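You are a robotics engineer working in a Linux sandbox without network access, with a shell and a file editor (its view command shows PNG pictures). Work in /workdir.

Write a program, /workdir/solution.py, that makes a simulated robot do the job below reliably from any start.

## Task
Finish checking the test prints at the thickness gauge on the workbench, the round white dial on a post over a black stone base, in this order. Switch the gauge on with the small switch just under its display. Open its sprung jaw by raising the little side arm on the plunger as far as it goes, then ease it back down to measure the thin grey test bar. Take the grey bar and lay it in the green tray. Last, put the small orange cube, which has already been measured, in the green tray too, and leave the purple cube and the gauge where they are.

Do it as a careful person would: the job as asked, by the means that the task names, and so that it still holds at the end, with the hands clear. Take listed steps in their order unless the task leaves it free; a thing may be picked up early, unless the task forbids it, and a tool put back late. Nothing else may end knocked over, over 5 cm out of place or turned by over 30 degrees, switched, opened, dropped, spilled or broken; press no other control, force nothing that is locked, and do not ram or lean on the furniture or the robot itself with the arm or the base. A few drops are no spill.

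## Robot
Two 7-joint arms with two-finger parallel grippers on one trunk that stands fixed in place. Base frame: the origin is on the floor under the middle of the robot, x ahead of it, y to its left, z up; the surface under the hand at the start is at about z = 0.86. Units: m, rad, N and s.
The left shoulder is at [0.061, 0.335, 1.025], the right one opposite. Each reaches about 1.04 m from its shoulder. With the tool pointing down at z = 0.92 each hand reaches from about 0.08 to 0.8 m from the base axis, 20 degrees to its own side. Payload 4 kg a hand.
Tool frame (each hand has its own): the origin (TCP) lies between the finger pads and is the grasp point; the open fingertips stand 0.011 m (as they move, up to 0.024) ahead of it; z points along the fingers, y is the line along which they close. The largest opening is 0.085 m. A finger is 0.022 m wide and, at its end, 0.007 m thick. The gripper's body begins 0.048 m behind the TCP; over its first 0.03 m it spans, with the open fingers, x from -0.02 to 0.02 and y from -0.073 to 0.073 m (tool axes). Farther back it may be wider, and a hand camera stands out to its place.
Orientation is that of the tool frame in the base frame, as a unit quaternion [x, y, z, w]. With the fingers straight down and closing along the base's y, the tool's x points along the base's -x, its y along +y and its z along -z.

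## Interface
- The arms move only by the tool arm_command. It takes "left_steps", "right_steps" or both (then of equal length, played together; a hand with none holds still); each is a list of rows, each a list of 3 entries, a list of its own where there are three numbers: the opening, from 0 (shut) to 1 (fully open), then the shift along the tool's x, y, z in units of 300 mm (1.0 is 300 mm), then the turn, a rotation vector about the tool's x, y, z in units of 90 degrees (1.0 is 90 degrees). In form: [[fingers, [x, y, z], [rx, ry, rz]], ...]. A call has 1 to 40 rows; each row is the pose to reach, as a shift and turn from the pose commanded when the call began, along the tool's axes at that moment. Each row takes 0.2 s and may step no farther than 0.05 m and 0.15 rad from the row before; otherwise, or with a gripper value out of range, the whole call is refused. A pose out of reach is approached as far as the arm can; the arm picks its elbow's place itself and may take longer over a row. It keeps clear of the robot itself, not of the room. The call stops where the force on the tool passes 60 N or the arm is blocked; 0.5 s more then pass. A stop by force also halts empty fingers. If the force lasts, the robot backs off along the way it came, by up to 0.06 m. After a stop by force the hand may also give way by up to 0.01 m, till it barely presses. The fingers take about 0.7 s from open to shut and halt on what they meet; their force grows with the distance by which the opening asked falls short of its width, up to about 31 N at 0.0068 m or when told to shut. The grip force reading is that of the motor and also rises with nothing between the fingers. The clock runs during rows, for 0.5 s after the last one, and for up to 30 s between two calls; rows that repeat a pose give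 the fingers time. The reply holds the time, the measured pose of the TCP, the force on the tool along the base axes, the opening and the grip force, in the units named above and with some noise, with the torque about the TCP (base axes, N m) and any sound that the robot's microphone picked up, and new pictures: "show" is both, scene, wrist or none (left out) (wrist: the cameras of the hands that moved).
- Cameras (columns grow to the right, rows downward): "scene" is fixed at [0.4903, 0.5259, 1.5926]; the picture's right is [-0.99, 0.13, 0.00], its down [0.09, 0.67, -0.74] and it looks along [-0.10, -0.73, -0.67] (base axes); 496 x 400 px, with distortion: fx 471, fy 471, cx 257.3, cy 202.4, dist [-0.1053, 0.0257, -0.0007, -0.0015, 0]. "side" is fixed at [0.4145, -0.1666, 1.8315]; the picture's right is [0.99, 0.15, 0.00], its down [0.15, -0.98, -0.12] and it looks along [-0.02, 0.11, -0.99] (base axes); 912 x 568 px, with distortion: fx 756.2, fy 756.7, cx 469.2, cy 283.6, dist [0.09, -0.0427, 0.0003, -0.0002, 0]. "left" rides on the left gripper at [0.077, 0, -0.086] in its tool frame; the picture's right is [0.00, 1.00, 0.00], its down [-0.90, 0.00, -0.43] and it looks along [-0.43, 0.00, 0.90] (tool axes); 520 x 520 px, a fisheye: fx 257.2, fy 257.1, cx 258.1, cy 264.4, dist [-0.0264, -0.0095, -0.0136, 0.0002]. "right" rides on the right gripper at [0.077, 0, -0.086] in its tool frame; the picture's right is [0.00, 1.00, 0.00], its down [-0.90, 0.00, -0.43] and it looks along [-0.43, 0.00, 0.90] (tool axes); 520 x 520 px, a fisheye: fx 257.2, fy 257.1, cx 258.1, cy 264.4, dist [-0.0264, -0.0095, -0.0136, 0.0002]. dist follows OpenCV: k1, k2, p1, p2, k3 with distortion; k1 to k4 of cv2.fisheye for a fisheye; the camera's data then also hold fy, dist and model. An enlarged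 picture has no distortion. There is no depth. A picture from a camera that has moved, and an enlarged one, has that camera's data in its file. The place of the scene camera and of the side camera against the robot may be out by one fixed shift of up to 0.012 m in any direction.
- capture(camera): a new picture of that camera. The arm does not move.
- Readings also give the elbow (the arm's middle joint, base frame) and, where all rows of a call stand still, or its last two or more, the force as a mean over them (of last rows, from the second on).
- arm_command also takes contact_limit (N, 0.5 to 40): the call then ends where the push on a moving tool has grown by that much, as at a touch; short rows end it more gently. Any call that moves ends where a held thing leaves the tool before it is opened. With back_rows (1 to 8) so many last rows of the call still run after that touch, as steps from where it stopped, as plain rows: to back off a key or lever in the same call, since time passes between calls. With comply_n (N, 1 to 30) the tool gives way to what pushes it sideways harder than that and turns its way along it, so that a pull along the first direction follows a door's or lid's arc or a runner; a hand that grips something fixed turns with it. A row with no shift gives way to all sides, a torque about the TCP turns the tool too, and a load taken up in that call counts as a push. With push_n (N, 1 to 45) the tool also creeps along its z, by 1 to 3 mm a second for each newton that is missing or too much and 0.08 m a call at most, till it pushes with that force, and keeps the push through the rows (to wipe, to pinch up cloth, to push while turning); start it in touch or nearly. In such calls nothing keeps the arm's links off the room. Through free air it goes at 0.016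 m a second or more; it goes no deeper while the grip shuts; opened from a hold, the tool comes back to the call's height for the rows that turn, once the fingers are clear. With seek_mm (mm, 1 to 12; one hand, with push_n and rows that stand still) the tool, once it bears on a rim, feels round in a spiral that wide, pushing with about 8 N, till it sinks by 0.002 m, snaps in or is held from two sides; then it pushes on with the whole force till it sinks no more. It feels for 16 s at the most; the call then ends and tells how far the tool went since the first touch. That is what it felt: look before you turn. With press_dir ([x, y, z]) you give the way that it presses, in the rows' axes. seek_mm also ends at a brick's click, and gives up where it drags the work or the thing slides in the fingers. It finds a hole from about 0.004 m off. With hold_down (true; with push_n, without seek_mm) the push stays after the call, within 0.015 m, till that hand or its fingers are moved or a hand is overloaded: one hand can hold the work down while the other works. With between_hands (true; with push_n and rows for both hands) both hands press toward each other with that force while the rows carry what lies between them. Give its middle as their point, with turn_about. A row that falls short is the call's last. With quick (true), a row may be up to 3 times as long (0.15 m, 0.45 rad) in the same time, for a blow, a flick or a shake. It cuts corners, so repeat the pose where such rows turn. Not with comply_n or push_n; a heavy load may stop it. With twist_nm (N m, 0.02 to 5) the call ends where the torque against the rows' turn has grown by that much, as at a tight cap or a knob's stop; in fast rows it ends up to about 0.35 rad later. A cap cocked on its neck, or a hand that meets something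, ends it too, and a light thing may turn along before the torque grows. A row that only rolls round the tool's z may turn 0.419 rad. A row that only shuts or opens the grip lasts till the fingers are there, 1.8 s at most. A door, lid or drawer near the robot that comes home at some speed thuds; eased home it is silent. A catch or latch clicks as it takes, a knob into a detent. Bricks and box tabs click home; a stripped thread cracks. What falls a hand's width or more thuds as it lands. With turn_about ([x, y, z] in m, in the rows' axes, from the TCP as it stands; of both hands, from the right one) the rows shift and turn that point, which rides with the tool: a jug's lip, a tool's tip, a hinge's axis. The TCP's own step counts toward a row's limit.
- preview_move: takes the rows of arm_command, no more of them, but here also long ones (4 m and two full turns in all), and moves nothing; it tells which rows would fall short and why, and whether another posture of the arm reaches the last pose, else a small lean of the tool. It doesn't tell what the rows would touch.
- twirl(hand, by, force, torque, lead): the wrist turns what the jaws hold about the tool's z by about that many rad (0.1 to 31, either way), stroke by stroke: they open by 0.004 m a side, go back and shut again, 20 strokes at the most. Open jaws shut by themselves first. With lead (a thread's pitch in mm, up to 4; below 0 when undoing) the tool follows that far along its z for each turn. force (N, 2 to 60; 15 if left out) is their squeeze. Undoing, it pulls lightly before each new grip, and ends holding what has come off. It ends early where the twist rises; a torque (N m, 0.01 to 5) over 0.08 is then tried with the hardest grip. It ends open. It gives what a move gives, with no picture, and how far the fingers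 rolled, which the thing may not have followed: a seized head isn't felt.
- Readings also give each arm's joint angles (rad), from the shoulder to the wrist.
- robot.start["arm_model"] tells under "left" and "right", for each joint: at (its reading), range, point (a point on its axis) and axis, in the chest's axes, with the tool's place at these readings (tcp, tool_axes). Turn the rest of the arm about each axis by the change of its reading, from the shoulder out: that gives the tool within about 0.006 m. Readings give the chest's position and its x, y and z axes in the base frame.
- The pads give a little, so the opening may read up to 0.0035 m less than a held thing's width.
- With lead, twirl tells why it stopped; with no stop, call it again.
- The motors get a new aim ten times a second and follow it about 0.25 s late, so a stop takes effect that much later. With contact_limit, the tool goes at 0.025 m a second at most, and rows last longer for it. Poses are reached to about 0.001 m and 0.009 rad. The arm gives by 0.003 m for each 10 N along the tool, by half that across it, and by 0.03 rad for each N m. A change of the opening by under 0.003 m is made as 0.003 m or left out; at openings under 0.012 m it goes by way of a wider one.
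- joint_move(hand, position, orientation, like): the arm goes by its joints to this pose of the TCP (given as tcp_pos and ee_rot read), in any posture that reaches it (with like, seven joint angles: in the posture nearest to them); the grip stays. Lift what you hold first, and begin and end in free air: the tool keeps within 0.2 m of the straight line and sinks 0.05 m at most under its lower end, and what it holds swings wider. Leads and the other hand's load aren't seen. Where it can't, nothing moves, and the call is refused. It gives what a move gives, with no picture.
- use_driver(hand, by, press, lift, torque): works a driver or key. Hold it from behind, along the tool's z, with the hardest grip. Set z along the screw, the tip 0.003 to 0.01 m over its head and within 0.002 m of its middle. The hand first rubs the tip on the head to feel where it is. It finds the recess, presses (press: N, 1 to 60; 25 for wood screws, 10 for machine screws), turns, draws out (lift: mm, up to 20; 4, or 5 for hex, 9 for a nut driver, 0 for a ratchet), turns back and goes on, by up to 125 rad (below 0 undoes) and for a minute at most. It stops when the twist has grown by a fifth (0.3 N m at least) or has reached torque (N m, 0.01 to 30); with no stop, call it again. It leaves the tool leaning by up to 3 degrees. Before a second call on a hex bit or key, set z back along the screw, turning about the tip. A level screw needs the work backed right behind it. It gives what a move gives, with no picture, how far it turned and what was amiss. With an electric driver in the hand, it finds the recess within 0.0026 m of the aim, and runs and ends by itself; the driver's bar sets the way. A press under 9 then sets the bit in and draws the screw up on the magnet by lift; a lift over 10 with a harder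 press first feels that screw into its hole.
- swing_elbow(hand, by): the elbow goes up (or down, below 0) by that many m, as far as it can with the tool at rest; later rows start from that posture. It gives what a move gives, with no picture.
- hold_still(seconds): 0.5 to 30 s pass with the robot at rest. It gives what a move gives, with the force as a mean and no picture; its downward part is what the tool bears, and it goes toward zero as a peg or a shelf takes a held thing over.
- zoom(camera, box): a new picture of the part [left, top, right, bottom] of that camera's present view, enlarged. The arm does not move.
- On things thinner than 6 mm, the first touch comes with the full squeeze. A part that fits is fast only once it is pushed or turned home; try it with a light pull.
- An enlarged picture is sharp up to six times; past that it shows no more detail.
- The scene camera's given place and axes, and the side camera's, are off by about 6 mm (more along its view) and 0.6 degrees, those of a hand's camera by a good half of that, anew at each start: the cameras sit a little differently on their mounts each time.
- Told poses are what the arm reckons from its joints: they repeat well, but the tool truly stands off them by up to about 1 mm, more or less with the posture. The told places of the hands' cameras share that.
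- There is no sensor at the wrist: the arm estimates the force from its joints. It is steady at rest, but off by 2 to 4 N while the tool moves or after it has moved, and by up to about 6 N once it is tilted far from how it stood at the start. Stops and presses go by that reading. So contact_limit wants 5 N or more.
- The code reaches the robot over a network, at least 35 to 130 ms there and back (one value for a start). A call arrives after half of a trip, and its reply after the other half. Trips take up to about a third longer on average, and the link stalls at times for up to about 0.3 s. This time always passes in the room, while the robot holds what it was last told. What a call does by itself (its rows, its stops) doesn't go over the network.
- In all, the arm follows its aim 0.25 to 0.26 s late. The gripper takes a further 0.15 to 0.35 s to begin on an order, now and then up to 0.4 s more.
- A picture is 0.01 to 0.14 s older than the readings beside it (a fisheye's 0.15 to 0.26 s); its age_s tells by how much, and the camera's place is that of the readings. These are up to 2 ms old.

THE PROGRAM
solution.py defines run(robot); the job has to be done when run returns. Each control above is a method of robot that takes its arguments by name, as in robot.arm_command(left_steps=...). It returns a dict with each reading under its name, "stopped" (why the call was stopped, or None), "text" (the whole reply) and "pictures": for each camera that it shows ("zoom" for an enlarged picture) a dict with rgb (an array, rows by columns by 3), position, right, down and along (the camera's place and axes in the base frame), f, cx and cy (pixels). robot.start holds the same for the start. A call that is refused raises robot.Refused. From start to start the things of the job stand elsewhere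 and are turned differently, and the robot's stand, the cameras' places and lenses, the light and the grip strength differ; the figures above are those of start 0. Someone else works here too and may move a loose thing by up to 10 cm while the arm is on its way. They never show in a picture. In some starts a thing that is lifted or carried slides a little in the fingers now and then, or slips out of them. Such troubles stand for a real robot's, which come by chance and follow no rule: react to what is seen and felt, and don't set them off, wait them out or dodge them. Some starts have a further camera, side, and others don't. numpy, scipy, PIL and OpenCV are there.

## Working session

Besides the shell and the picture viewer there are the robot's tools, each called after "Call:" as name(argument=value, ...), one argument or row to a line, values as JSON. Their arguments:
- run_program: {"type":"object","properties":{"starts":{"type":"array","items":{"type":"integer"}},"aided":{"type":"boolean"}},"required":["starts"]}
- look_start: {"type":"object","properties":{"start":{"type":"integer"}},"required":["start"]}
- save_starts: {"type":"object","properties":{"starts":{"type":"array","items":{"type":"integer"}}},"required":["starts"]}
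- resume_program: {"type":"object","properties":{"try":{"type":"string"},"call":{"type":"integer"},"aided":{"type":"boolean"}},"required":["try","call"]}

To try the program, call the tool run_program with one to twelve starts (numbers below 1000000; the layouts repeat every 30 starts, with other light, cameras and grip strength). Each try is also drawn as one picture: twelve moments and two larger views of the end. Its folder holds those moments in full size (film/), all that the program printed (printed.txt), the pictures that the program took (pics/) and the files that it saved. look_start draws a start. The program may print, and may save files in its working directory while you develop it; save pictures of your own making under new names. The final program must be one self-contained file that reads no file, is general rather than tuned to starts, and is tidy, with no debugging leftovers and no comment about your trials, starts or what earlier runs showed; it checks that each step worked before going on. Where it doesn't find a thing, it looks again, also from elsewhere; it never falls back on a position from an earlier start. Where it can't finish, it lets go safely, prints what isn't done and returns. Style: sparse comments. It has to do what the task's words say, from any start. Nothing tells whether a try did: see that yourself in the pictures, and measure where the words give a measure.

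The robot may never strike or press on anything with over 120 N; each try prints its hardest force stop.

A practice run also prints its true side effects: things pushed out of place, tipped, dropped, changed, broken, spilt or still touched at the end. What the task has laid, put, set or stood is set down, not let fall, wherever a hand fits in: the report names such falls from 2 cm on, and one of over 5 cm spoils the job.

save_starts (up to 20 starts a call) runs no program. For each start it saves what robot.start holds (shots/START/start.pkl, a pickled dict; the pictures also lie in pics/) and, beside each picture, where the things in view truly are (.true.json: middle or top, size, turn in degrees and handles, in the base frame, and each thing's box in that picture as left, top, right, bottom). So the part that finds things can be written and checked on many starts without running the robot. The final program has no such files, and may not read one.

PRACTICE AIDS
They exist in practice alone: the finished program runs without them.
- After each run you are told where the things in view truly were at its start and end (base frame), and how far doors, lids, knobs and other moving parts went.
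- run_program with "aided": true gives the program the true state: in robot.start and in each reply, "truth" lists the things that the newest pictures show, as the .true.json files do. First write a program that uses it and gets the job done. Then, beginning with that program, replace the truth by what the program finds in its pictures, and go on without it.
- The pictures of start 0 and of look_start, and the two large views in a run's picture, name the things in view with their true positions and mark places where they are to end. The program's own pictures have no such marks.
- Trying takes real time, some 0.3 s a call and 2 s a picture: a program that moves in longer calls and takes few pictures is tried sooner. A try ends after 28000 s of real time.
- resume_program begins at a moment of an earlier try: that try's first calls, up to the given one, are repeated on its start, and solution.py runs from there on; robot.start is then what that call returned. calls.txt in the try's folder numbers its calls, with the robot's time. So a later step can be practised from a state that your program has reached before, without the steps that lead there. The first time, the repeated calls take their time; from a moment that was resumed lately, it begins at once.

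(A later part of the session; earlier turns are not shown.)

```bash
cd /workdir; cat > tab.py <<'E'
import pickle, json, glob, sys
import numpy as np
for s in range(40):
    d=pickle.load(open(f'shots/{s}/start.pkl','rb'))
    th=[]
    for f in glob.glob(f'shots/{s}/pics/*.true.json'):
        for t in json.load(open(f))['things']:
            t=dict(t); t.pop('box',None)
            if t not in th: th.append(t)
    print('---',s, list(d['pictures']), 'L',d['left_tcp_pos'],'R',d['right_tcp_pos'], 'chest', d['chest position'])
    for t in th:
        if any(k in t['name'] for k in ['gauge','test bar','test cube','tray']) and 'centre' in t:
            print('   ',t['name'],{k:v for k,v in t.items() if k not in('name','moves','tilt')})
E
python3 tab.py | head -150
```

```text
--- 0 ['scene', 'right', 'left', 'side'] L [0.441, 0.1306, 1.1362] R [0.3077, -0.2162, 1.2267] chest [0.0, 0.0, 1.0249]
    thickness gauge power switch {'centre': [0.688, -0.07, 1.026], 'handles': [[0.682, -0.07, 1.023]], 'axis': [0.0, 1.0, 0.0], 'pivot': [0.7, -0.07, 1.031], 'now': -24.0, 'shut_open': [-24.0, 24.0]}
    thickness gauge lifter {'centre': [0.715, -0.091, 0.96], 'handles': [[0.715, -0.12, 0.966]], 'axis': [0.0, 0.0, 1.0], 'now': 0.0115, 'shut_open': [0.0, 0.05]}
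    printed test bar {'centre': [0.691, -0.075, 0.901], 'size': [0.1, 0.024, 0.012], 'yaw': 180.0, 'foot_top_z': [0.895, 0.907]}
    test cube {'centre': [0.593, -0.069, 0.872], 'size': [0.025, 0.025, 0.025], 'yaw': -38.0, 'foot_top_z': [0.86, 0.885]}
    done tray {'centre': [0.32, -0.11, 0.885], 'size': [0.24, 0.18, 0.05], 'yaw': -173.0, 'foot_top_z': [0.86, 0.91]}
    test cube {'centre': [0.54, -0.138, 0.872], 'size': [0.025, 0.025, 0.025], 'yaw': -90.0, 'foot_top_z': [0.86, 0.885]}
--- 1 ['scene', 'right', 'left', 'side'] L [0.4064, 0.2159, 1.113] R [0.4185, -0.1908, 1.1564] chest [0.0001, -0.0, 1.0248]
    thickness gauge power switch {'centre': [0.688, -0.07, 1.026], 'handles': [[0.682, -0.07, 1.023]], 'axis': [0.0, 1.0, 0.0], 'pivot': [0.7, -0.07, 1.031], 'now': -24.0, 'shut_open': [-24.0, 24.0]}
    thickness gauge lifter {'centre': [0.715, -0.091, 0.96], 'handles': [[0.715, -0.12, 0.966]], 'axis': [0.0, 0.0, 1.0], 'now': 0.0115, 'shut_open': [0.0, 0.05]}
    printed test bar {'centre': [0.691, -0.075, 0.901], 'size': [0.1, 0.024, 0.012], 'yaw': 180.0, 'foot_top_z': [0.895, 0.907]}
    test cube {'centre': [0.573, 0.069, 0.872], 'size': [0.025, 0.025, 0.025], 'yaw': -121.0, 'foot_top_z': [0.86, 0.885]}
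    done tray {'centre': [0.282, 0.166, 0.885], 'size': [0.24, 0.18, 0.05], 'yaw': 108.0, 'foot_top_z': [0.86, 0.91]}
    test cube {'centre': [0.584, -0.07, 0.872], 'size': [0.025, 0.025, 0.025], 'yaw': -90.0, 'foot_top_z': [0.86, 0.885]}
--- 2 ['scene', 'right', 'left', 'side'] L [0.4092, 0.2091, 1.161] R [0.4201, -0.1872, 1.1127] chest [0.0001, -0.0002, 1.0248]
    thickness gauge power switch {'centre': [0.688, -0.07, 1.026], 'handles': [[0.682, -0.07, 1.023]], 'axis': [0.0, 1.0, 0.0], 'pivot': [0.7, -0.07, 1.031], 'now': -24.0, 'shut_open': [-24.0, 24.0]}
    thickness gauge lifter {'centre': [0.715, -0.091, 0.96], 'handles': [[0.715, -0.12, 0.966]], 'axis': [0.0, 0.0, 1.0], 'now': 0.0115, 'shut_open': [0.0, 0.05]}
    printed test bar {'centre': [0.691, -0.075, 0.901], 'size': [0.1, 0.024, 0.012], 'yaw': 180.0, 'foot_top_z': [0.895, 0.907]}
    test cube {'centre': [0.591, 0.219, 0.872], 'size': [0.025, 0.025, 0.025], 'yaw': -113.0, 'foot_top_z': [0.86, 0.885]}
    test cube {'centre': [0.497, -0.07, 0.872], 'size': [0.025, 0.025, 0.025], 'yaw': -90.0, 'foot_top_z': [0.86, 0.885]}
    done tray {'centre': [0.312, 0.064, 0.885], 'size': [0.24, 0.18, 0.05], 'yaw': -80.0, 'foot_top_z': [0.86, 0.91]}
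--- 3 ['scene', 'right', 'left', 'side'] L [0.3501, 0.1378, 1.1705] R [0.4178, -0.1931, 1.1131] chest [0.0001, 0.0001, 1.0248]
    thickness gauge power switch {'centre': [0.688, -0.07, 1.026], 'handles': [[0.682, -0.07, 1.023]], 'axis': [0.0, 1.0, 0.0], 'pivot': [0.7, -0.07, 1.031], 'now': -24.0, 'shut_open': [-24.0, 24.0]}
    thickness gauge lifter {'centre': [0.715, -0.091, 0.96], 'handles': [[0.715, -0.12, 0.966]], 'axis': [0.0, 0.0, 1.0], 'now': 0.0115, 'shut_open': [0.0, 0.05]}
    printed test bar {'centre': [0.691, -0.075, 0.901], 'size': [0.1, 0.024, 0.012], 'yaw': 180.0, 'foot_top_z': [0.895, 0.907]}
    test cube {'centre': [0.523, 0.07, 0.872], 'size': [0.025, 0.025, 0.025], 'yaw': 20.0, 'foot_top_z': [0.86, 0.885]}
    done tray {'centre': [0.327, 0.19, 0.885], 'size': [0.24, 0.18, 0.05], 'yaw': 11.0, 'foot_top_z': [0.86, 0.91]}
    test cube {'centre': [0.54, -0.032, 0.872], 'size': [0.025, 0.025, 0.025], 'yaw': -90.0, 'foot_top_z': [0.86, 0.885]}
    thickness gauge {'centre': [0.74, -0.07, 0.98], 'size': [0.12, 0.16, 0.24], 'yaw': -90.0, 'foot_top_z': [0.86, 1.1]}
--- 4 ['scene', 'right', 'left', 'side'] L [0.4297, 0.1638, 1.1127] R [0.3637, -0.0937, 1.1697] chest [0.0, -0.0002, 1.0247]
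    thickness gauge power switch {'centre': [0.688, -0.07, 1.026], 'handles': [[0.682, -0.07, 1.023]], 'axis': [0.0, 1.0, 0.0], 'pivot': [0.7, -0.07, 1.031], 'now': -24.0, 'shut_open': [-24.0, 24.0]}
    thickness gauge lifter {'centre': [0.715, -0.091, 0.96], 'handles': [[0.715, -0.12, 0.966]], 'axis': [0.0, 0.0, 1.0], 'now': 0.0115, 'shut_open': [0.0, 0.05]}
    printed test bar {'centre': [0.691, -0.075, 0.901], 'size': [0.1, 0.024, 0.012], 'yaw': 180.0, 'foot_top_z': [0.895, 0.907]}
    test cube {'centre': [0.492, 0.134, 0.872], 'size': [0.025, 0.025, 0.025], 'yaw': -29.0, 'foot_top_z': [0.86, 0.885]}
    done tray {'centre': [0.303, 0.256, 0.885], 'size': [0.24, 0.18, 0.05], 'yaw': -26.0, 'foot_top_z': [0.86, 0.91]}
    test cube {'centre': [0.57, -0.07, 0.872], 'size': [0.025, 0.025, 0.025], 'yaw': -90.0, 'foot_top_z': [0.86, 0.885]}
--- 5 ['scene', 'right', 'left', 'side'] L [0.3706, 0.0664, 1.1897] R [0.2984, -0.2292, 1.2309] chest [-0.0, -0.0001, 1.0249]
    thickness gauge power switch {'centre': [0.688, -0.12, 1.026], 'handles': [[0.682, -0.12, 1.023]], 'axis': [0.0, 1.0, 0.0], 'pivot': [0.7, -0.12, 1.031], 'now': -24.0, 'shut_open': [-24.0, 24.0]}
    thickness gauge lifter {'centre': [0.715, -0.141, 0.96], 'handles': [[0.715, -0.17, 0.966]], 'axis': [0.0, 0.0, 1.0], 'now': 0.0115, 'shut_open': [0.0, 0.05]}
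    printed test bar {'centre': [0.691, -0.125, 0.901], 'size': [0.1, 0.024, 0.012], 'yaw': 180.0, 'foot_top_z': [0.895, 0.907]}
    test cube {'centre': [0.591, -0.059, 0.872], 'size': [0.025, 0.025, 0.025], 'yaw': -75.0, 'foot_top_z': [0.86, 0.885]}
    done tray {'centre': [0.336, -0.072, 0.885], 'size': [0.24, 0.18, 0.05], 'yaw': -16.0, 'foot_top_z': [0.86, 0.91]}
    test cube {'centre': [0.54, -0.083, 0.872], 'size': [0.025, 0.025, 0.025], 'yaw': -90.0, 'foot_top_z': [0.86, 0.885]}
--- 6 ['scene', 'right', 'left', 'side'] L [0.4256, 0.1734, 1.1125] R [0.3449, -0.1507, 1.1641] chest [-0.0002, 0.0001, 1.0249]
    thickness gauge power switch {'centre': [0.738, -0.07, 1.026], 'handles': [[0.732, -0.07, 1.023]], 'axis': [0.0, 1.0, 0.0], 'pivot': [0.75, -0.07, 1.031], 'now': -24.0, 'shut_open': [-24.0, 24.0]}
    thickness gauge lifter {'centre': [0.765, -0.091, 0.96], 'handles': [[0.765, -0.12, 0.966]], 'axis': [0.0, 0.0, 1.0], 'now': 0.0115, 'shut_open': [0.0, 0.05]}
    printed test bar {'centre': [0.741, -0.075, 0.901], 'size': [0.1, 0.024, 0.012], 'yaw': 180.0, 'foot_top_z': [0.895, 0.907]}
    test cube {'centre': [0.551, 0.061, 0.872], 'size': [0.025, 0.025, 0.025], 'yaw': 57.0, 'foot_top_z': [0.86, 0.885]}
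    done tray {'centre': [0.367, -0.084, 0.885], 'size': [0.24, 0.18, 0.05], 'yaw': 114.0, 'foot_top_z': [0.86, 0.91]}
    test cube {'centre': [0.529, -0.07, 0.872], 'size': [0.025, 0.025, 0.025], 'yaw': -90.0, 'foot_top_z': [0.86, 0.885]}
--- 7 ['scene', 'right', 'left', 'side'] L [0.357, 0.1185, 1.1987] R [0.4131, -0.2006, 1.1591] chest [0.0001, 0.0001, 1.0248]
    thickness gauge power switch {'centre': [0.738, -0.07, 1.026], 'handles': [[0.732, -0.07, 1.023]], 'axis': [0.0, 1.0, 0.0], 'pivot': [0.75, -0.07, 1.031], 'now': -24.0, 'shut_open': [-24.0, 24.0]}
    thickness gauge lifter {'centre': [0.765, -0.091, 0.96], 'handles': [[0.765, -0.12, 0.966]], 'axis': [0.0, 0.0, 1.0], 'now': 0.0115, 'shut_open': [0.0, 0.05]}
    printed test bar {'centre': [0.741, -0.075, 0.901], 'size': [0.1, 0.024, 0.012], 'yaw': 180.0, 'foot_top_z': [0.895, 0.907]}
    test cube {'centre': [0.598, 0.029, 0.872], 'size': [0.025, 0.025, 0.025], 'yaw': 43.0, 'foot_top_z': [0.86, 0.885]}
    done tray {'centre': [0.391, 0.2, 0.885], 'size': [0.24, 0.18, 0.05], 'yaw': 111.0, 'foot_top_z': [0.86, 0.91]}
    test cube {'centre': [0.625, -0.07, 0.872], 'size': [0.025, 0.025, 0.025], 'yaw': -90.0, 'foot_top_z': [0.86, 0.885]}
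--- 8 ['scene', 'right', 'left', 'side'] L [0.4414, 0.1271, 1.1127] R [0.332, -0.1774, 1.1913] chest [0.0001, 0.0, 1.0248]
    thickness gauge power switch {'centre': [0.688, -0.07, 1.026], 'handles': [[0.682, -0.07, 1.023]], 'axis': [0.0, 1.0, 0.0], 'pivot': [0.7, -0.07, 1.031], 'now': -24.0, 'shut_open': [-24.0, 24.0]}
    thickness gauge lifter {'centre': [0.715, -0.091, 0.96], 'handles': [[0.715, -0.12, 0.966]], 'axis': [0.0, 0.0, 1.0], 'now': 0.0115, 'shut_open': [0.0, 0.05]}
    printed test bar {'centre': [0.691, -0.075, 0.901], 'size': [0.1, 0.024, 0.012], 'yaw': 180.0, 'foot_top_z': [0.895, 0.907]}
    test cube {'centre': [0.559, -0.077, 0.872], 'size': [0.025, 0.025, 0.025], 'yaw': 6.0, 'foot_top_z': [0.86, 0.885]}
    test cube {'centre': [0.477, -0.07, 0.872], 'size': [0.025, 0.025, 0.025], 'yaw': -90.0, 'foot_top_z': [0.86, 0.885]}
    done tray {'centre': [0.29, -0.121, 0.885], 'size': [0.24, 0.18, 0.05], 'yaw': 114.0, 'foot_top_z': [0.86, 0.91]}
    thickness gauge {'centre': [0.74, -0.07, 0.98], 'size': [0.12, 0.16, 0.24], 'yaw': -90.0, 'foot_top_z': [0.86, 1.1]}
--- 9 ['scene', 'right', 'left', 'side'] L [0.3488, 0.1418, 1.1856] R [0.3975, -0.2313, 1.1649] chest [0.0001, -0.0001, 1.0246]
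    thickness gauge power switch {'centre': [0.738, -0.02, 1.026], 'handles': [[0.732, -0.02, 1.023]], 'axis': [0.0, 1.0, 0.0], 'pivot': [0.75, -0.02, 1.031], 'now': -24.0, 'shut_open': [-24.0, 24.0]}
    thickness gauge lifter {'centre': [0.765, -0.041, 0.96], 'handles': [[0.765, -0.07, 0.966]], 'axis': [0.0, 0.0, 1.0], 'now': 0.0115, 'shut_open': [0.0, 0.05]}
    printed test bar {'centre': [0.741, -0.025, 0.901], 'size': [0.1, 0.024, 0.012], 'yaw': 180.0, 'foot_top_z': [0.895, 0.907]}
    test cube {'centre': [0.644, -0.15, 0.872], 'size': [0.025, 0.025, 0.025], 'yaw': -139.0, 'foot_top_z': [0.86, 0.885]}
    done tray {'centre': [0.373, -0.027, 0.885], 'size': [0.24, 0.18, 0.05], 'yaw': 134.0, 'foot_top_z': [0.86, 0.91]}
    test cube {'centre': [0.59, -0.052, 0.872], 'size': [0.025, 0.025, 0.025], 'yaw': -90.0, 'foot_top_z': [0.86, 0.885]}
--- 10 ['scene', 'right', 'left', 'side'] L [0.3646, 0.0909, 1.1869] R [0.416, -0.1953, 1.1132] chest [-0.0, -0.0, 1.0247]
    thickness gauge power switch {'centre': [0.688, -0.07, 1.026], 'handles': [[0.682, -0.07, 1.023]], 'axis': [0.0, 1.0, 0.0], 'pivot': [0.7, -0.07, 1.031], 'now': -24.0, 'shut_open': [-24.0, 24.0]}
    thickness gauge lifter {'centre': [0.715, -0.091, 0.96], 'handles': [[0.715, -0.12, 0.966]], 'axis': [0.0, 0.0, 1.0], 'now': 0.0115, 'shut_open': [0.0, 0.05]}
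    printed test bar {'centre': [0.691, -0.075, 0.901], 'size': [0.1, 0.024, 0.012], 'yaw': 180.0, 'foot_top_z': [0.895, 0.907]}
    test cube {'centre': [0.586, -0.067, 0.872], 'size': [0.025, 0.025, 0.025], 'yaw': 23.0, 'foot_top_z': [0.86, 0.885]}
    test cube {'centre': [0.54, -0.035, 0.872], 'size': [0.025, 0.025, 0.025], 'yaw': -90.0, 'foot_top_z': [0.86, 0.885]}
    done tray {'centre': [0.342, 0.024, 0.885], 'size': [0.24, 0.18, 0.05], 'yaw': 159.0, 'foot_top_z': [0.86, 0.91]}
    thickness gauge {'centre': [0.74, -0.07, 0.98], 'size': [0.12, 0.16, 0.24], 'yaw': -90.0, 'foot_top_z': [0.86, 1.1]}
--- 11 ['scene', 'right', 'left', 'side'] L [0.3438, 0.1527, 1.1792] R [0.3366, -0.1682, 1.2138] chest [0.0001, -0.0, 1.0247]
    thickness gauge power switch {'centre': [0.688, -0.07, 1.026], 'handles': [[0.682, -0.07, 1.023]], 'axis': [0.0, 1.0, 0.0], 'pivot': [0.7, -0.07, 1.031], 'now': -24.0, 'shut_open': [-24.0, 24.0]}
    thickness gauge lifter {'centre': [0.715, -0.091, 0.96], 'handles': [[0.715, -0.12, 0.966]], 'axis': [0.0, 0.0, 1.0], 'now': 0.0115, 'shut_open': [0.0, 0.05]}
    printed test bar {'centre': [0.691, -0.075, 0.901], 'size': [0.1, 0.024, 0.012], 'yaw': 180.0, 'foot_top_z': [0.895, 0.907]}
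    test cube {'centre': [0.54, -0.068, 0.872], 'size': [0.025, 0.025, 0.025], 'yaw': -9.0, 'foot_top_z': [0.86, 0.885]}
    done tray {'centre': [0.276, 0.264, 0.885], 'size': [0.24, 0.18, 0.05], 'yaw': 81.0, 'foot_top_z': [0.86, 0.91]}
    test cube {'centre': [0.54, -0.009, 0.872], 'size': [0.025, 0.025, 0.025], 'yaw': -90.0, 'foot_top_z': [0.86, 0.885]}
--- 12 ['scene', 'right', 'left', 'side'] L [0.3644, 0.0947, 1.148] R [0.4055, -0.2163, 1.1777] chest [-0.0, 0.0001, 1.0247]
    thickness gauge power switch {'centre': [0.688, -0.07, 1.026], 'handles': [[0.682, -0.07, 1.023]], 'axis': [0.0, 1.0, 0.0], 'pivot': [0.7, -0.07, 1.031], 'now': -24.0, 'shut_open': [-24.0, 24.0]}
    thickness gauge lifter {'centre': [0.715, -0.091, 0.96], 'handles': [[0.715, -0.12, 0.966]], 'axis': [0.0, 0.0, 1.0], 'now': 0.0115, 'shut_open': [0.0, 0.05]}
    printed test bar {'centre': [0.691, -0.075, 0.901], 'size': [0.1, 0.024, 0.012], 'yaw': 180.0, 'foot_top_z': [0.895, 0.907]}
    test cube {'centre': [0.455, -0.168, 0.872], 'size': [0.025, 0.025, 0.025], 'yaw': 12.0, 'foot_top_z': [0.86, 0.885]}
    done tray {'centre': [0.287, -0.012, 0.885], 'size': [0.24, 0.18, 0.05], 'yaw': 171.0, 'foot_top_z': [0.86, 0.91]}
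    test cube {'centre': [0.54, -0.146, 0.872], 'size': [0.025, 0.025, 0.025], 'yaw': -90.0, 'foot_top_z': [0.86, 0.885]}
--- 13 ['scene', 'right', 'left', 'side'] L [0.3516, 0.1343, 1.1722] R [0.3381, -0.165, 1.2064] chest [0.0001, -0.0001, 1.0248]
    thickness gauge power switch {'centre': [0.738, -0.07, 1.026], 'handles': [[0.732, -0.07, 1.023]], 'axis': [0.0, 1.0, 0.0], 'pivot': [0.75, -0.07, 1.031], 'now': -24.0, 'shut_open': [-24.0, 24.0]}
    thickness gauge lifter {'centre': [0.765, -0.091, 0.96], 'handles': [[0.765, -0.12, 0.966]], 'axis': [0.0, 0.0, 1.0], 'now': 0.0115, 'shut_open': [0.0, 0.05]}
    printed test bar {'centre': [0.741, -0.075, 0.901], 'size': [0.1, 0.024, 0.012], 'yaw': 180.0, 'foot_top_z': [0.895, 0.907]}
    test cube {'centre': [0.57, 0.083, 0.872], 'size': [0.025, 0.025, 0.025], 'yaw': -10.0, 'foot_top_z': [0.86, 0.885]}
    done tray {'centre': [0.354, 0.021, 0.885], 'size': [0.24, 0.18, 0.05], 'yaw': -112.0, 'foot_top_z': [0.86, 0.91]}
    test cube {'centre': [0.59, -0.03, 0.872], 'size': [0.025, 0.025, 0.025], 'yaw': -90.0, 'foot_top_z': [0.86, 0.885]}
--- 14 ['scene', 'right', 'left', 'side'] L [0.3711, 0.0634, 1.1357] R [0.3984, -0.2297, 1.1126] chest [0.0, 0.0, 1.025]
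    thickness gauge power switch {'centre': [0.688, -0.12, 1.026], 'handles': [[0.682, -0.12, 1.023]], 'axis': [0.0, 1.0, 0.0], 'pivot': [0.7, -0.12, 1.031], 'now': -24.0, 'shut_open': [-24.0, 24.0]}
    thickness gauge lifter {'centre': [0.715, -0.141, 0.96], 'handles': [[0.715, -0.17, 0.966]], 'axis': [0.0, 0.0, 1.0], 'now': 0.0115, 'shut_open': [0.0, 0.05]}
    printed test bar {'centre': [0.691, -0.125, 0.901], 'size': [0.1, 0.024, 0.012], 'yaw': 180.0, 'foot_top_z': [0.895, 0.907]}
    test cube {'centre': [0.579, -0.201, 0.872], 'size': [0.025, 0.025, 0.025], 'yaw': 66.0, 'foot_top_z': [0.86, 0.885]}
    done tray {'centre': [0.299, -0.018, 0.885], 'size': [0.24, 0.18, 0.05], 'yaw': 111.0, 'foot_top_z': [0.86, 0.91]}
    test cube {'centre': [0.588, -0.12, 0.872], 'size': [0.025, 0.025, 0.025], 'yaw': -90.0, 'foot_top_z': [0.86, 0.885]}
    thickness gauge {'centre': [0.74, -0.12, 0.98], 'size': [0.12, 0.16, 0.24], 'yaw': -90.0, 'foot_top_z': [0.86, 1.1]}
--- 15 ['scene', 'right', 'left', 'side'] L [0.423, 0.1805, 1.1329] R [0.4246, -0.1768, 1.1425] chest [0.0001, -0.0, 1.0248]
    thickness gauge power switch {'centre': [0.738, -0.07, 1.026], 'handles': [[0.732, -0.07, 1.023]], 'axis': [0.0, 1.0, 0.0], 'pivot': [0.75, -0.07, 1.031], 'now': -24.0, 'shut_open': [-24.0, 24.0]}
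    thickness gauge lifter {'centre': [0.765, -0.091, 0.96], 'handles': [[0.765, -0.12, 0.966]], 'axis': [0.0, 0.0, 1.0], 'now': 0.0115, 'shut_open': [0.0, 0.05]}
    printed test bar {'centre': [0.741, -0.075, 0.901], 'size': [0.1, 0.024, 0.012], 'yaw': 180.0, 'foot_top_z': [0.895, 0.907]}
    test cube {'centre': [0.573, -0.113, 0.872], 'size': [0.025, 0.025, 0.025], 'yaw': -162.0, 'foot_top_z': [0.86, 0.885]}
    done tray {'centre': [0.492, 0.144, 0.885], 'size': [0.24, 0.18, 0.05], 'yaw': 92.0, 'foot_top_z': [0.86, 0.91]}
    test cube {'centre': [0.661, -0.07, 0.872], 'size': [0.025, 0.025, 0.025], 'yaw': -90.0, 'foot_top_z': [0.86, 0.885]}
--- 16 ['scene', 'right', 'left', 'side'] L [0.3476, 0.1441, 1.1849] R [0.3488, -0.1408, 1.1607] chest [-0.0001, -0.0, 1.0248]
    thickness gauge power switch {'centre': [0.688, -0.02, 1.026], 'handles': [[0.682, -0.02, 1.023]], 'axis': [0.0, 1.0, 0.0], 'pivot': [0.7, -0.02, 1.031], 'now': -24.0, 'shut_open': [-24.0, 24.0]}
    thickness gauge lifter {'centre': [0.715, -0.041, 0.96], 'handles': [[0.715, -0.07, 0.966]], 'axis': [0.0, 0.0, 1.0], 'now': 0.0115, 'shut_open': [0.0, 0.05]}
    printed test bar {'centre': [0.691, -0.025, 0.901], 'size': [0.1, 0.024, 0.012], 'yaw': 180.0, 'foot_top_z': [0.895, 0.907]}
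    test cube {'centre': [0.578, 0.08, 0.872], 'size': [0.025, 0.025, 0.025], 'yaw': 167.0, 'foot_top_z': [0.86, 0.885]}
    done tray {'centre': [0.274, 0.08, 0.885], 'size': [0.24, 0.18, 0.05], 'yaw': -93.0, 'foot_top_z': [0.86, 0.91]}
    test cube {'centre': [0.465, -0.02, 0.872], 'size': [0.025, 0.025, 0.025], 'yaw': -90.0, 'foot_top_z': [0.86, 0.885]}
--- 17 ['scene', 'right', 'left', 'side'] L [0.388, 0.2462, 1.1803] R [0.3615, -0.1027, 1.1639] chest [0.0001, 0.0001, 1.0247]
    thickness gauge power switch {'centre': [0.688, -0.02, 1.026], 'handles': [[0.682, -0.02, 1.023]], 'axis': [0.0, 1.0, 0.0], 'pivot': [0.7, -0.02, 1.031], 'now': -24.0, 'shut_open': [-24.0, 24.0]}
    thickness gauge lifter {'centre': [0.715, -0.041, 0.96], 'handles': [[0.715, -0.07, 0.966]], 'axis': [0.0, 0.0, 1.0], 'now': 0.0115, 'shut_open': [0.0, 0.05]}
    printed test bar {'centre': [0.691, -0.025, 0.901], 'size': [0.1, 0.024, 0.012], 'yaw': 180.0, 'foot_top_z': [0.895, 0.907]}
    test cube {'centre': [0.498, 0.024, 0.872], 'size': [0.025, 0.025, 0.025], 'yaw': 69.0, 'foot_top_z': [0.86, 0.885]}
    done tray {'centre': [0.298, 0.345, 0.885], 'size': [0.24, 0.18, 0.05], 'yaw': 19.0, 'foot_top_z': [0.86, 0.91]}
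    test cube {'centre': [0.54, 0.01, 0.872], 'size': [0.025, 0.025, 0.025], 'yaw': -90.0, 'foot_top_z': [0.86, 0.885]}
--- 18 ['scene', 'right', 'left', 'side'] L [0.3314, 0.1766, 1.196] R [0.4288, -0.1657, 1.1382] chest [-0.0002, 0.0001, 1.0249]
    thickness gauge power switch {'centre': [0.688, -0.02, 1.026], 'handles': [[0.682, -0.02, 1.023]], 'axis': [0.0, 1.0, 0.0], 'pivot': [0.7, -0.02, 1.031], 'now': -24.0, 'shut_open': [-24.0, 24.0]}
    thickness gauge lifter {'centre': [0.715, -0.041, 0.96], 'handles': [[0.715, -0.07, 0.966]], 'axis': [0.0, 0.0, 1.0], 'now': 0.0115, 'shut_open': [0.0, 0.05]}
    printed test bar {'centre': [0.691, -0.025, 0.901], 'size': [0.1, 0.024, 0.012], 'yaw': 180.0, 'foot_top_z': [0.895, 0.907]}
    test cube {'centre': [0.576, -0.042, 0.872], 'size': [0.025, 0.025, 0.025], 'yaw': 94.0, 'foot_top_z': [0.86, 0.885]}
    test cube {'centre': [0.467, -0.02, 0.872], 'size': [0.025, 0.025, 0.025], 'yaw': -90.0, 'foot_top_z': [0.86, 0.885]}
    done tray {'centre': [0.291, 0.338, 0.885], 'size': [0.24, 0.18, 0.05], 'yaw': 94.0, 'foot_top_z': [0.86, 0.91]}
    thickness gauge {'centre': [0.74, -0.02, 0.98], 'size': [0.12, 0.16, 0.24], 'yaw': -90.0, 'foot_top_z': [0.86, 1.1]}
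--- 19 ['scene', 'right', 'left', 'side'] L [0.3486, 0.1415, 1.1752] R [0.4376, -0.1409, 1.1427] chest [-0.0001, -0.0001, 1.0249]
    thickness gauge power switch {'centre': [0.688, -0.07, 1.026], 'handles': [[0.682, -0.07, 1.023]], 'axis': [0.0, 1.0, 0.0], 'pivot': [0.7, -0.07, 1.031], 'now': -24.0, 'shut_open': [-24.0, 24.0]}
    thickness gauge lifter {'centre': [0.715, -0.091, 0.96], 'handles': [[0.715, -0.12, 0.966]], 'axis': [0.0, 0.0, 1.0], 'now': 0.0115, 'shut_open': [0.0, 0.05]}
    printed test bar {'centre': [0.691, -0.075, 0.901], 'size': [0.1, 0.024, 0.012], 'yaw': 180.0, 'foot_top_z': [0.895, 0.907]}
    test cube {'centre': [0.5, 0.016, 0.872], 'size': [0.025, 0.025, 0.025], 'yaw': -8.0, 'foot_top_z': [0.86, 0.885]}
    test cube {'centre': [0.54, -0.111, 0.872], 'size': [0.025, 0.025, 0.025], 'yaw': -90.0, 'foot_top_z': [0.86, 0.885]}
    done tray {'centre': [0.342, 0.258, 0.885], 'size': [0.24, 0.18, 0.05], 'yaw': 67.0, 'foot_top_z': [0.86, 0.91]}
    thickness gauge {'centre': [0.74, -0.07, 0.98], 'size': [0.12, 0.16, 0.24], 'yaw': -90.0, 'foot_top_z': [0.86, 1.1]}
--- 20 ['scene', 'right', 'left', 'side'] L [0.4291, 0.1643, 1.1127] R [0.3428, -0.1535, 1.2132] chest [-0.0, -0.0001, 1.0249]
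    thickness gauge power switch {'centre': [0.688, -0.07, 1.026], 'handles': [[0.682, -0.07, 1.023]], 'axis': [0.0, 1.0, 0.0], 'pivot': [0.7, -0.07, 1.031], 'now': -24.0, 'shut_open': [-24.0, 24.0]}
    thickness gauge lifter {'centre': [0.715, -0.091, 0.96], 'handles': [[0.715, -0.12, 0.966]], 'axis': [0.0, 0.0, 1.0], 'now': 0.0115, 'shut_open': [0.0, 0.05]}
    printed test bar {'centre': [0.691, -0.075, 0.901], 'size': [0.1, 0.024, 0.012], 'yaw': 180.0, 'foot_top_z': [0.895, 0.907]}Traceback (most recent call last):
  File "/workdir/tab.py", line 13, in <module>
    print('   ',t['name'],{k:v for k,v in t.items() if k not in('name','moves','tilt')})
    ~~~~~^^^^^^^^^^^^^^^^^^^^^^^^^^^^^^^^^^^^^^^^^^^^^^^^^^^^^^^^^^^^^^^^^^^^^^^^^^^^^^^
BrokenPipeError: [Errno 32] Broken pipe
```

```bash
cd /workdir; cat > tab.py <<'E'
import pickle, json, glob, sys
import numpy as np
for s in range(40):
    d=pickle.load(open(f'shots/{s}/start.pkl','rb'))
    th=[]
    for f in sorted(glob.glob(f'shots/{s}/pics/*.true.json')):
        for t in json.load(open(f))['things']:
            t=dict(t); t.pop('box',None)
            if t not in th: th.append(t)
    o=f"{s:2d} {len(d['pictures'])} "
    for n in ['thickness gauge power switch','test cube','done tray']:
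        for t in th:
            if t['name']==n and 'centre' in t: o+=f" {n[-4:]} {t['centre'][:2]} {t.get('yaw','')}"
    o+=f" sc {np.round(d['pictures']['scene']['position'],2)} side {np.round(d['pictures']['side']['position'],2) if 'side' in d['pictures'] else None}"
    print(o)
E
python3 tab.py
cat > mont.py <<'E'
import sys, pickle, numpy as np, cv2
from PIL import Image
def mont(ims, cols, out):
    h=max(i.shape[0] for i in ims); w=max(i.shape[1] for i in ims)
    rows=(len(ims)+cols-1)//cols
    M=np.zeros((rows*h,cols*w,3),np.uint8)
    for k,i in enumerate(ims):
        M[k//cols*h:k//cols*h+i.shape[0],k%cols*w:k%cols*w+i.shape[1]]=i
    Image.fromarray(M).save(out)
if __name__=='__main__':
    cam=sys.argv[1]; a,b=int(sys.argv[2]),int(sys.argv[3]); cols=int(sys.argv[4])
    ims=[]
    for s in range(a,b):
        d=pickle.load(open(f'shots/{s}/start.pkl','rb'))
        i=d['pictures'][cam]['rgb'].copy()
        cv2.putText(i,str(s),(5,25),0,0.9,(255,255,0),2)
        ims.append(i)
    mont(ims,cols,'/tmp/m.png')
E
python3 mont.py scene 0 12 4
```

```text
 0 4  itch [0.688, -0.07]  cube [0.593, -0.069] -38.0 cube [0.54, -0.138] -90.0 tray [0.32, -0.11] -173.0 sc [0.49 0.53 1.59] side [ 0.41 -0.17  1.83]
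 1 4  itch [0.688, -0.07]  cube [0.573, 0.069] -121.0 cube [0.584, -0.07] -90.0 tray [0.282, 0.166] 108.0 sc [0.41 0.66 1.62] side [ 0.25 -0.08  1.86]
 2 4  itch [0.688, -0.07]  cube [0.591, 0.219] -113.0 cube [0.497, -0.07] -90.0 tray [0.312, 0.064] -80.0 sc [0.7  0.65 1.47] side [ 0.3  -0.03  1.86]
 3 4  itch [0.688, -0.07]  cube [0.523, 0.07] 20.0 cube [0.54, -0.032] -90.0 tray [0.327, 0.19] 11.0 sc [0.44 0.58 1.66] side [ 0.4  -0.18  1.82]
 4 4  itch [0.688, -0.07]  cube [0.492, 0.134] -29.0 cube [0.57, -0.07] -90.0 tray [0.303, 0.256] -26.0 sc [0.51 0.84 1.51] side [ 0.33 -0.02  1.88]
 5 4  itch [0.688, -0.12]  cube [0.591, -0.059] -75.0 cube [0.54, -0.083] -90.0 tray [0.336, -0.072] -16.0 sc [0.47 0.52 1.55] side [ 0.32 -0.08  1.83]
 6 4  itch [0.738, -0.07]  cube [0.551, 0.061] 57.0 cube [0.529, -0.07] -90.0 tray [0.367, -0.084] 114.0 sc [0.25 0.78 1.85] side [0.33 0.01 1.84]
 7 4  itch [0.738, -0.07]  cube [0.598, 0.029] 43.0 cube [0.625, -0.07] -90.0 tray [0.391, 0.2] 111.0 sc [0.62 0.76 1.44] side [ 0.57 -0.23  1.8 ]
 8 4  itch [0.688, -0.07]  cube [0.559, -0.077] 6.0 cube [0.477, -0.07] -90.0 tray [0.29, -0.121] 114.0 sc [0.34 0.75 1.87] side [0.32 0.03 1.85]
 9 4  itch [0.738, -0.02]  cube [0.644, -0.15] -139.0 cube [0.59, -0.052] -90.0 tray [0.373, -0.027] 134.0 sc [0.31 0.59 1.5 ] side [ 0.36 -0.08  1.84]
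10 4  itch [0.688, -0.07]  cube [0.586, -0.067] 23.0 cube [0.54, -0.035] -90.0 tray [0.342, 0.024] 159.0 sc [0.33 0.95 1.62] side [ 0.26 -0.03  1.81]
11 4  itch [0.688, -0.07]  cube [0.54, -0.068] -9.0 cube [0.54, -0.009] -90.0 tray [0.276, 0.264] 81.0 sc [0.04 0.69 1.59] side [0.11 0.1  2.23]
12 4  itch [0.688, -0.07]  cube [0.455, -0.168] 12.0 cube [0.54, -0.146] -90.0 tray [0.287, -0.012] 171.0 sc [0.61 0.52 1.57] side [ 0.37 -0.02  1.85]
13 4  itch [0.738, -0.07]  cube [0.57, 0.083] -10.0 cube [0.59, -0.03] -90.0 tray [0.354, 0.021] -112.0 sc [0.46 0.82 1.87] side [0.25 0.03 1.83]
14 4  itch [0.688, -0.12]  cube [0.579, -0.201] 66.0 cube [0.588, -0.12] -90.0 tray [0.299, -0.018] 111.0 sc [0.46 0.57 1.56] side [ 0.31 -0.02  1.86]
15 4  itch [0.738, -0.07]  cube [0.573, -0.113] -162.0 cube [0.661, -0.07] -90.0 tray [0.492, 0.144] 92.0 sc [0.48 0.63 1.54] side [ 0.44 -0.17  1.78]
16 4  itch [0.688, -0.02]  cube [0.578, 0.08] 167.0 cube [0.465, -0.02] -90.0 tray [0.274, 0.08] -93.0 sc [0.53 0.81 1.92] side [ 0.16 -0.02  1.85]
17 4  itch [0.688, -0.02]  cube [0.498, 0.024] 69.0 cube [0.54, 0.01] -90.0 tray [0.298, 0.345] 19.0 sc [0.52 0.86 1.54] side [ 0.21 -0.01  1.85]
18 4  itch [0.688, -0.02]  cube [0.576, -0.042] 94.0 cube [0.467, -0.02] -90.0 tray [0.291, 0.338] 94.0 sc [0.78 0.77 1.47] side [0.37 0.44 1.84]
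19 4  itch [0.688, -0.07]  cube [0.5, 0.016] -8.0 cube [0.54, -0.111] -90.0 tray [0.342, 0.258] 67.0 sc [0.56 0.69 1.67] side [0.5  0.42 2.21]
20 4  itch [0.688, -0.07]  cube [0.447, -0.237] 128.0 cube [0.54, -0.107] -90.0 tray [0.322, 0.16] -121.0 sc [0.17 0.93 1.75] side [ 0.38 -0.2   2.2 ]
21 4  itch [0.688, -0.07]  cube [0.487, -0.13] -109.0 cube [0.54, -0.113] -90.0 tray [0.361, 0.193] -88.0 sc [0.49 0.94 1.8 ] side [0.1  0.12 2.16]
22 4  itch [0.738, -0.12]  cube [0.642, -0.261] -10.0 cube [0.59, -0.165] -90.0 tray [0.372, -0.009] -89.0 sc [0.56 0.87 1.68] side [ 0.14 -0.09  2.16]
23 4  itch [0.688, -0.12]  cube [0.458, -0.188] -60.0 cube [0.614, -0.12] -90.0 tray [0.307, -0.069] -103.0 sc [0.61 0.8  1.75] side [ 0.24 -0.02  1.83]
24 4  itch [0.688, -0.07]  cube [0.568, -0.132] -48.0 cube [0.604, -0.07] -90.0 tray [0.358, 0.33] -116.0 sc [0.21 0.82 1.5 ] side [0.13 0.06 1.84]
25 4  itch [0.688, -0.02]  cube [0.586, -0.17] 50.0 cube [0.54, -0.096] -90.0 tray [0.301, 0.105] 37.0 sc [0.46 0.61 1.59] side [ 0.28 -0.07  1.84]
26 4  itch [0.688, -0.02]  cube [0.577, 0.208] 78.0 cube [0.494, -0.02] -90.0 tray [0.315, 0.026] 92.0 sc [0.2  1.3  1.98] side [ 0.22 -0.03  1.84]
27 4  itch [0.738, -0.02]  cube [0.637, 0.027] -127.0 cube [0.59, -0.09] -90.0 tray [0.392, 0.236] -87.0 sc [0.54 0.79 1.48] side [ 0.38 -0.18  1.81]
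28 4  itch [0.688, -0.12]  cube [0.556, -0.051] -85.0 cube [0.54, -0.168] -90.0 tray [0.332, -0.121] 177.0 sc [0.56 0.48 1.55] side [ 0.18 -0.26  1.77]
29 4  itch [0.738, -0.02]  cube [0.496, -0.127] -10.0 cube [0.662, -0.02] -90.0 tray [0.353, 0.037] -4.0 sc [0.3  0.62 1.46] side [0.47 0.11 1.84]
30 4  itch [0.688, -0.07]  cube [0.593, -0.069] -38.0 cube [0.54, -0.138] -90.0 tray [0.32, -0.11] -173.0 sc [0.47 0.67 1.91] side [0.16 0.05 1.79]
31 4  itch [0.688, -0.07]  cube [0.573, 0.069] -121.0 cube [0.584, -0.07] -90.0 tray [0.282, 0.166] 108.0 sc [0.34 0.59 1.67] side [ 0.25 -0.04  1.87]
32 4  itch [0.688, -0.07]  cube [0.591, 0.219] -113.0 cube [0.497, -0.07] -90.0 tray [0.312, 0.064] -79.0 sc [0.51 0.94 1.8 ] side [ 0.4  -0.04  1.87]
33 4  itch [0.688, -0.07]  cube [0.523, 0.07] 20.0 cube [0.54, -0.032] -90.0 tray [0.327, 0.19] 11.0 sc [0.54 0.63 1.65] side [ 0.42 -0.1   1.85]
34 4  itch [0.688, -0.07]  cube [0.492, 0.134] -29.0 cube [0.57, -0.07] -90.0 tray [0.303, 0.256] -26.0 sc [0.44 0.79 1.58] side [0.11 0.02 1.84]
35 4  itch [0.688, -0.12]  cube [0.591, -0.059] -75.0 cube [0.54, -0.083] -90.0 tray [0.336, -0.072] -17.0 sc [0.58 0.44 1.63] side [ 0.38 -0.08  1.83]
36 4  itch [0.738, -0.07]  cube [0.551, 0.061] 57.0 cube [0.529, -0.07] -90.0 tray [0.367, -0.084] 114.0 sc [0.38 0.85 1.75] side [ 0.56 -0.27  1.82]
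37 4  itch [0.738, -0.07]  cube [0.598, 0.029] 43.0 cube [0.625, -0.07] -90.0 tray [0.391, 0.2] 111.0 sc [0.52 0.61 1.67] side [ 0.43 -0.22  1.81]
38 4  itch [0.688, -0.07]  cube [0.559, -0.077] 6.0 cube [0.477, -0.07] -90.0 tray [0.29, -0.121] 114.0 sc [0.34 0.53 1.56] side [0.31 0.   1.85]
39 4  itch [0.738, -0.02]  cube [0.644, -0.15] -139.0 cube [0.59, -0.052] -90.0 tray [0.373, -0.027] 134.0 sc [0.59 0.69 1.44] side [0.19 0.1  1.79]
```

View /tmp/m.png

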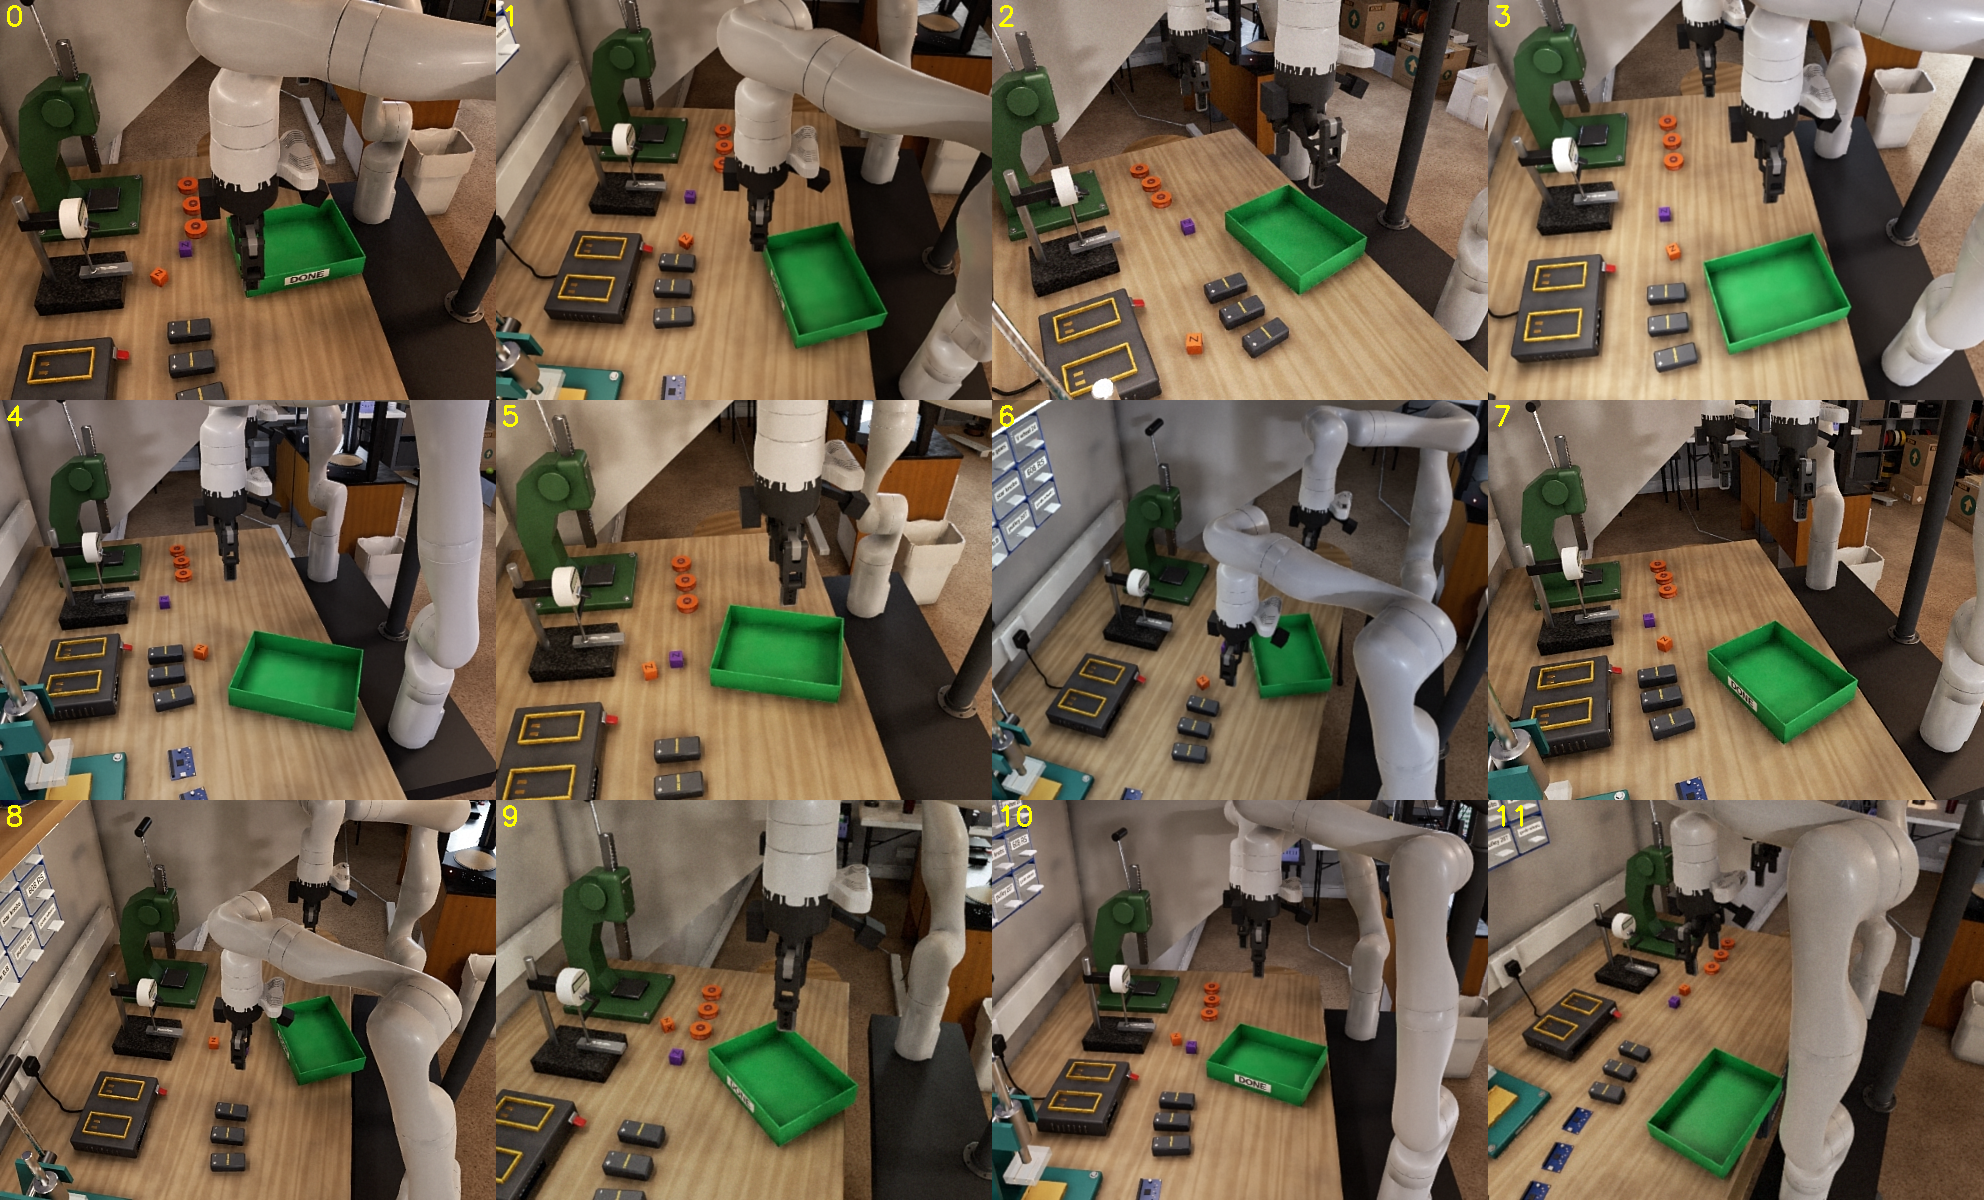

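```bash
cd /workdir; cat > lib.py <<'E'
import numpy as np, cv2, pickle
from scipy.spatial.transform import Rotation as Rot

def project(pic, P):
    P=np.atleast_2d(np.asarray(P,float))-pic['position']
    c=np.stack([P@pic['right'],P@pic['down'],P@pic['along']],1)
    f=pic['f']; fy=pic.get('fy',f); d=pic.get('dist')
    if pic.get('model')=='fisheye':
        r=np.hypot(c[:,0],c[:,1]); th=np.arctan2(r,c[:,2])
        td=th*(1+d[0]*th**2+d[1]*th**4+d[2]*th**6+d[3]*th**8)
        s=td/np.maximum(r,1e-12); x=c[:,0]*s; y=c[:,1]*s
    else:
        x=c[:,0]/c[:,2]; y=c[:,1]/c[:,2]
        if d is not None:
            r2=x*x+y*y; k=1+d[0]*r2+d[1]*r2**2+d[4]*r2**3
            x,y=x*k+2*d[2]*x*y+d[3]*(r2+2*x*x), y*k+d[2]*(r2+2*y*y)+2*d[3]*x*y
    return np.stack([f*x+pic['cx'],fy*y+pic['cy']],1)

def frame(z, xhint):
    z=np.asarray(z,float); z=z/np.linalg.norm(z)
    x=np.asarray(xhint,float); x=x-z*(x@z); x/=np.linalg.norm(x)
    return np.stack([x,np.cross(z,x),z],1)

class Arm:
    def __init__(s, robot, hand):
        s.r=robot; s.h=hand; s.last=robot.start
        s.p=np.array(s.last[hand+'_tcp_pos']); s.R=Rot.from_quat(s.last[hand+'_ee_rot']).as_matrix(); s.g=1.0
    def sync(s):
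        s.p=np.array(s.last[s.h+'_tcp_pos']); s.R=Rot.from_quat(s.last[s.h+'_ee_rot']).as_matrix()
    def rows(s,p,R,g,step=0.04,ang=0.13,n=None):
        d=s.R.T@(np.asarray(p)-s.p); w=Rot.from_matrix(s.R.T@R).as_rotvec()
        n=n or max(1,int(np.ceil(max(np.linalg.norm(d)/step,np.linalg.norm(w)/ang))))
        return [[g,list(d*k/n/0.3),list(w*k/n/(np.pi/2))] for k in range(1,n+1)]
    def move(s,p=None,R=None,g=None,step=0.04,ang=0.13,hold=0,**kw):
        p=s.p if p is None else np.asarray(p,float); R=s.R if R is None else R; g=s.g if g is None else g
        rows=s.rows(p,R,g,step,ang); rows+=[rows[-1]]*hold
        s.last=s.r.arm_command(**{s.h+'_steps':rows},**kw)
        s.g=g
        if s.last['stopped']: s.sync()
        else: s.p=p; s.R=R
        return s.last
    def joint(s,p,R,**kw):
        s.last=s.r.joint_move(hand=s.h,position=list(map(float,p)),orientation=list(map(float,Rot.from_matrix(R).as_quat())),**kw)
        s.sync(); return s.last
    def zoom_at(s,cam,pic,P,half):
        u,v=project(pic,P)[0]
        return s.r.zoom(camera=cam,box=[int(u-half),int(v-half),int(u+half),int(v+half)])
E
cat > solution.py <<'E'
import sys; sys.path.insert(0,'/workdir')
exec(open('/workdir/lib.py').read())
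def run(robot):
    a=Arm(robot,'right')
    G=[0.715,-0.07,0.98]
    r=a.zoom_at('scene',robot.start['pictures']['scene'],G,70); print(r['text']); print({k:v for k,v in r['pictures']['zoom'].items() if k!='rgb'}, r['pictures']['zoom']['rgb'].shape)
    a.zoom_at('side',robot.start['pictures']['side'],G,110)
    R0=frame([0,0,-1],[-1,0,0])
    R1=frame([0,0,-1],[0,-1,0])
    print(robot.preview_move(right_steps=a.rows(a.p,R1,1.0))['text'])
    print(robot.preview_move(right_steps=a.rows(a.p,frame([0,0,-1],[0,1,0]),1.0))['text'])
    R=frame([1,0,-0.25],[0,0,1])
    r=a.joint([0.55,-0.1,1.05],R); print(r['text'])
    r=robot.capture(camera='right'); print(r['text'])
    a.zoom_at('right',r['pictures']['right'],G,110)
    robot.capture(camera='scene')
E
```

```text
(no output)
```

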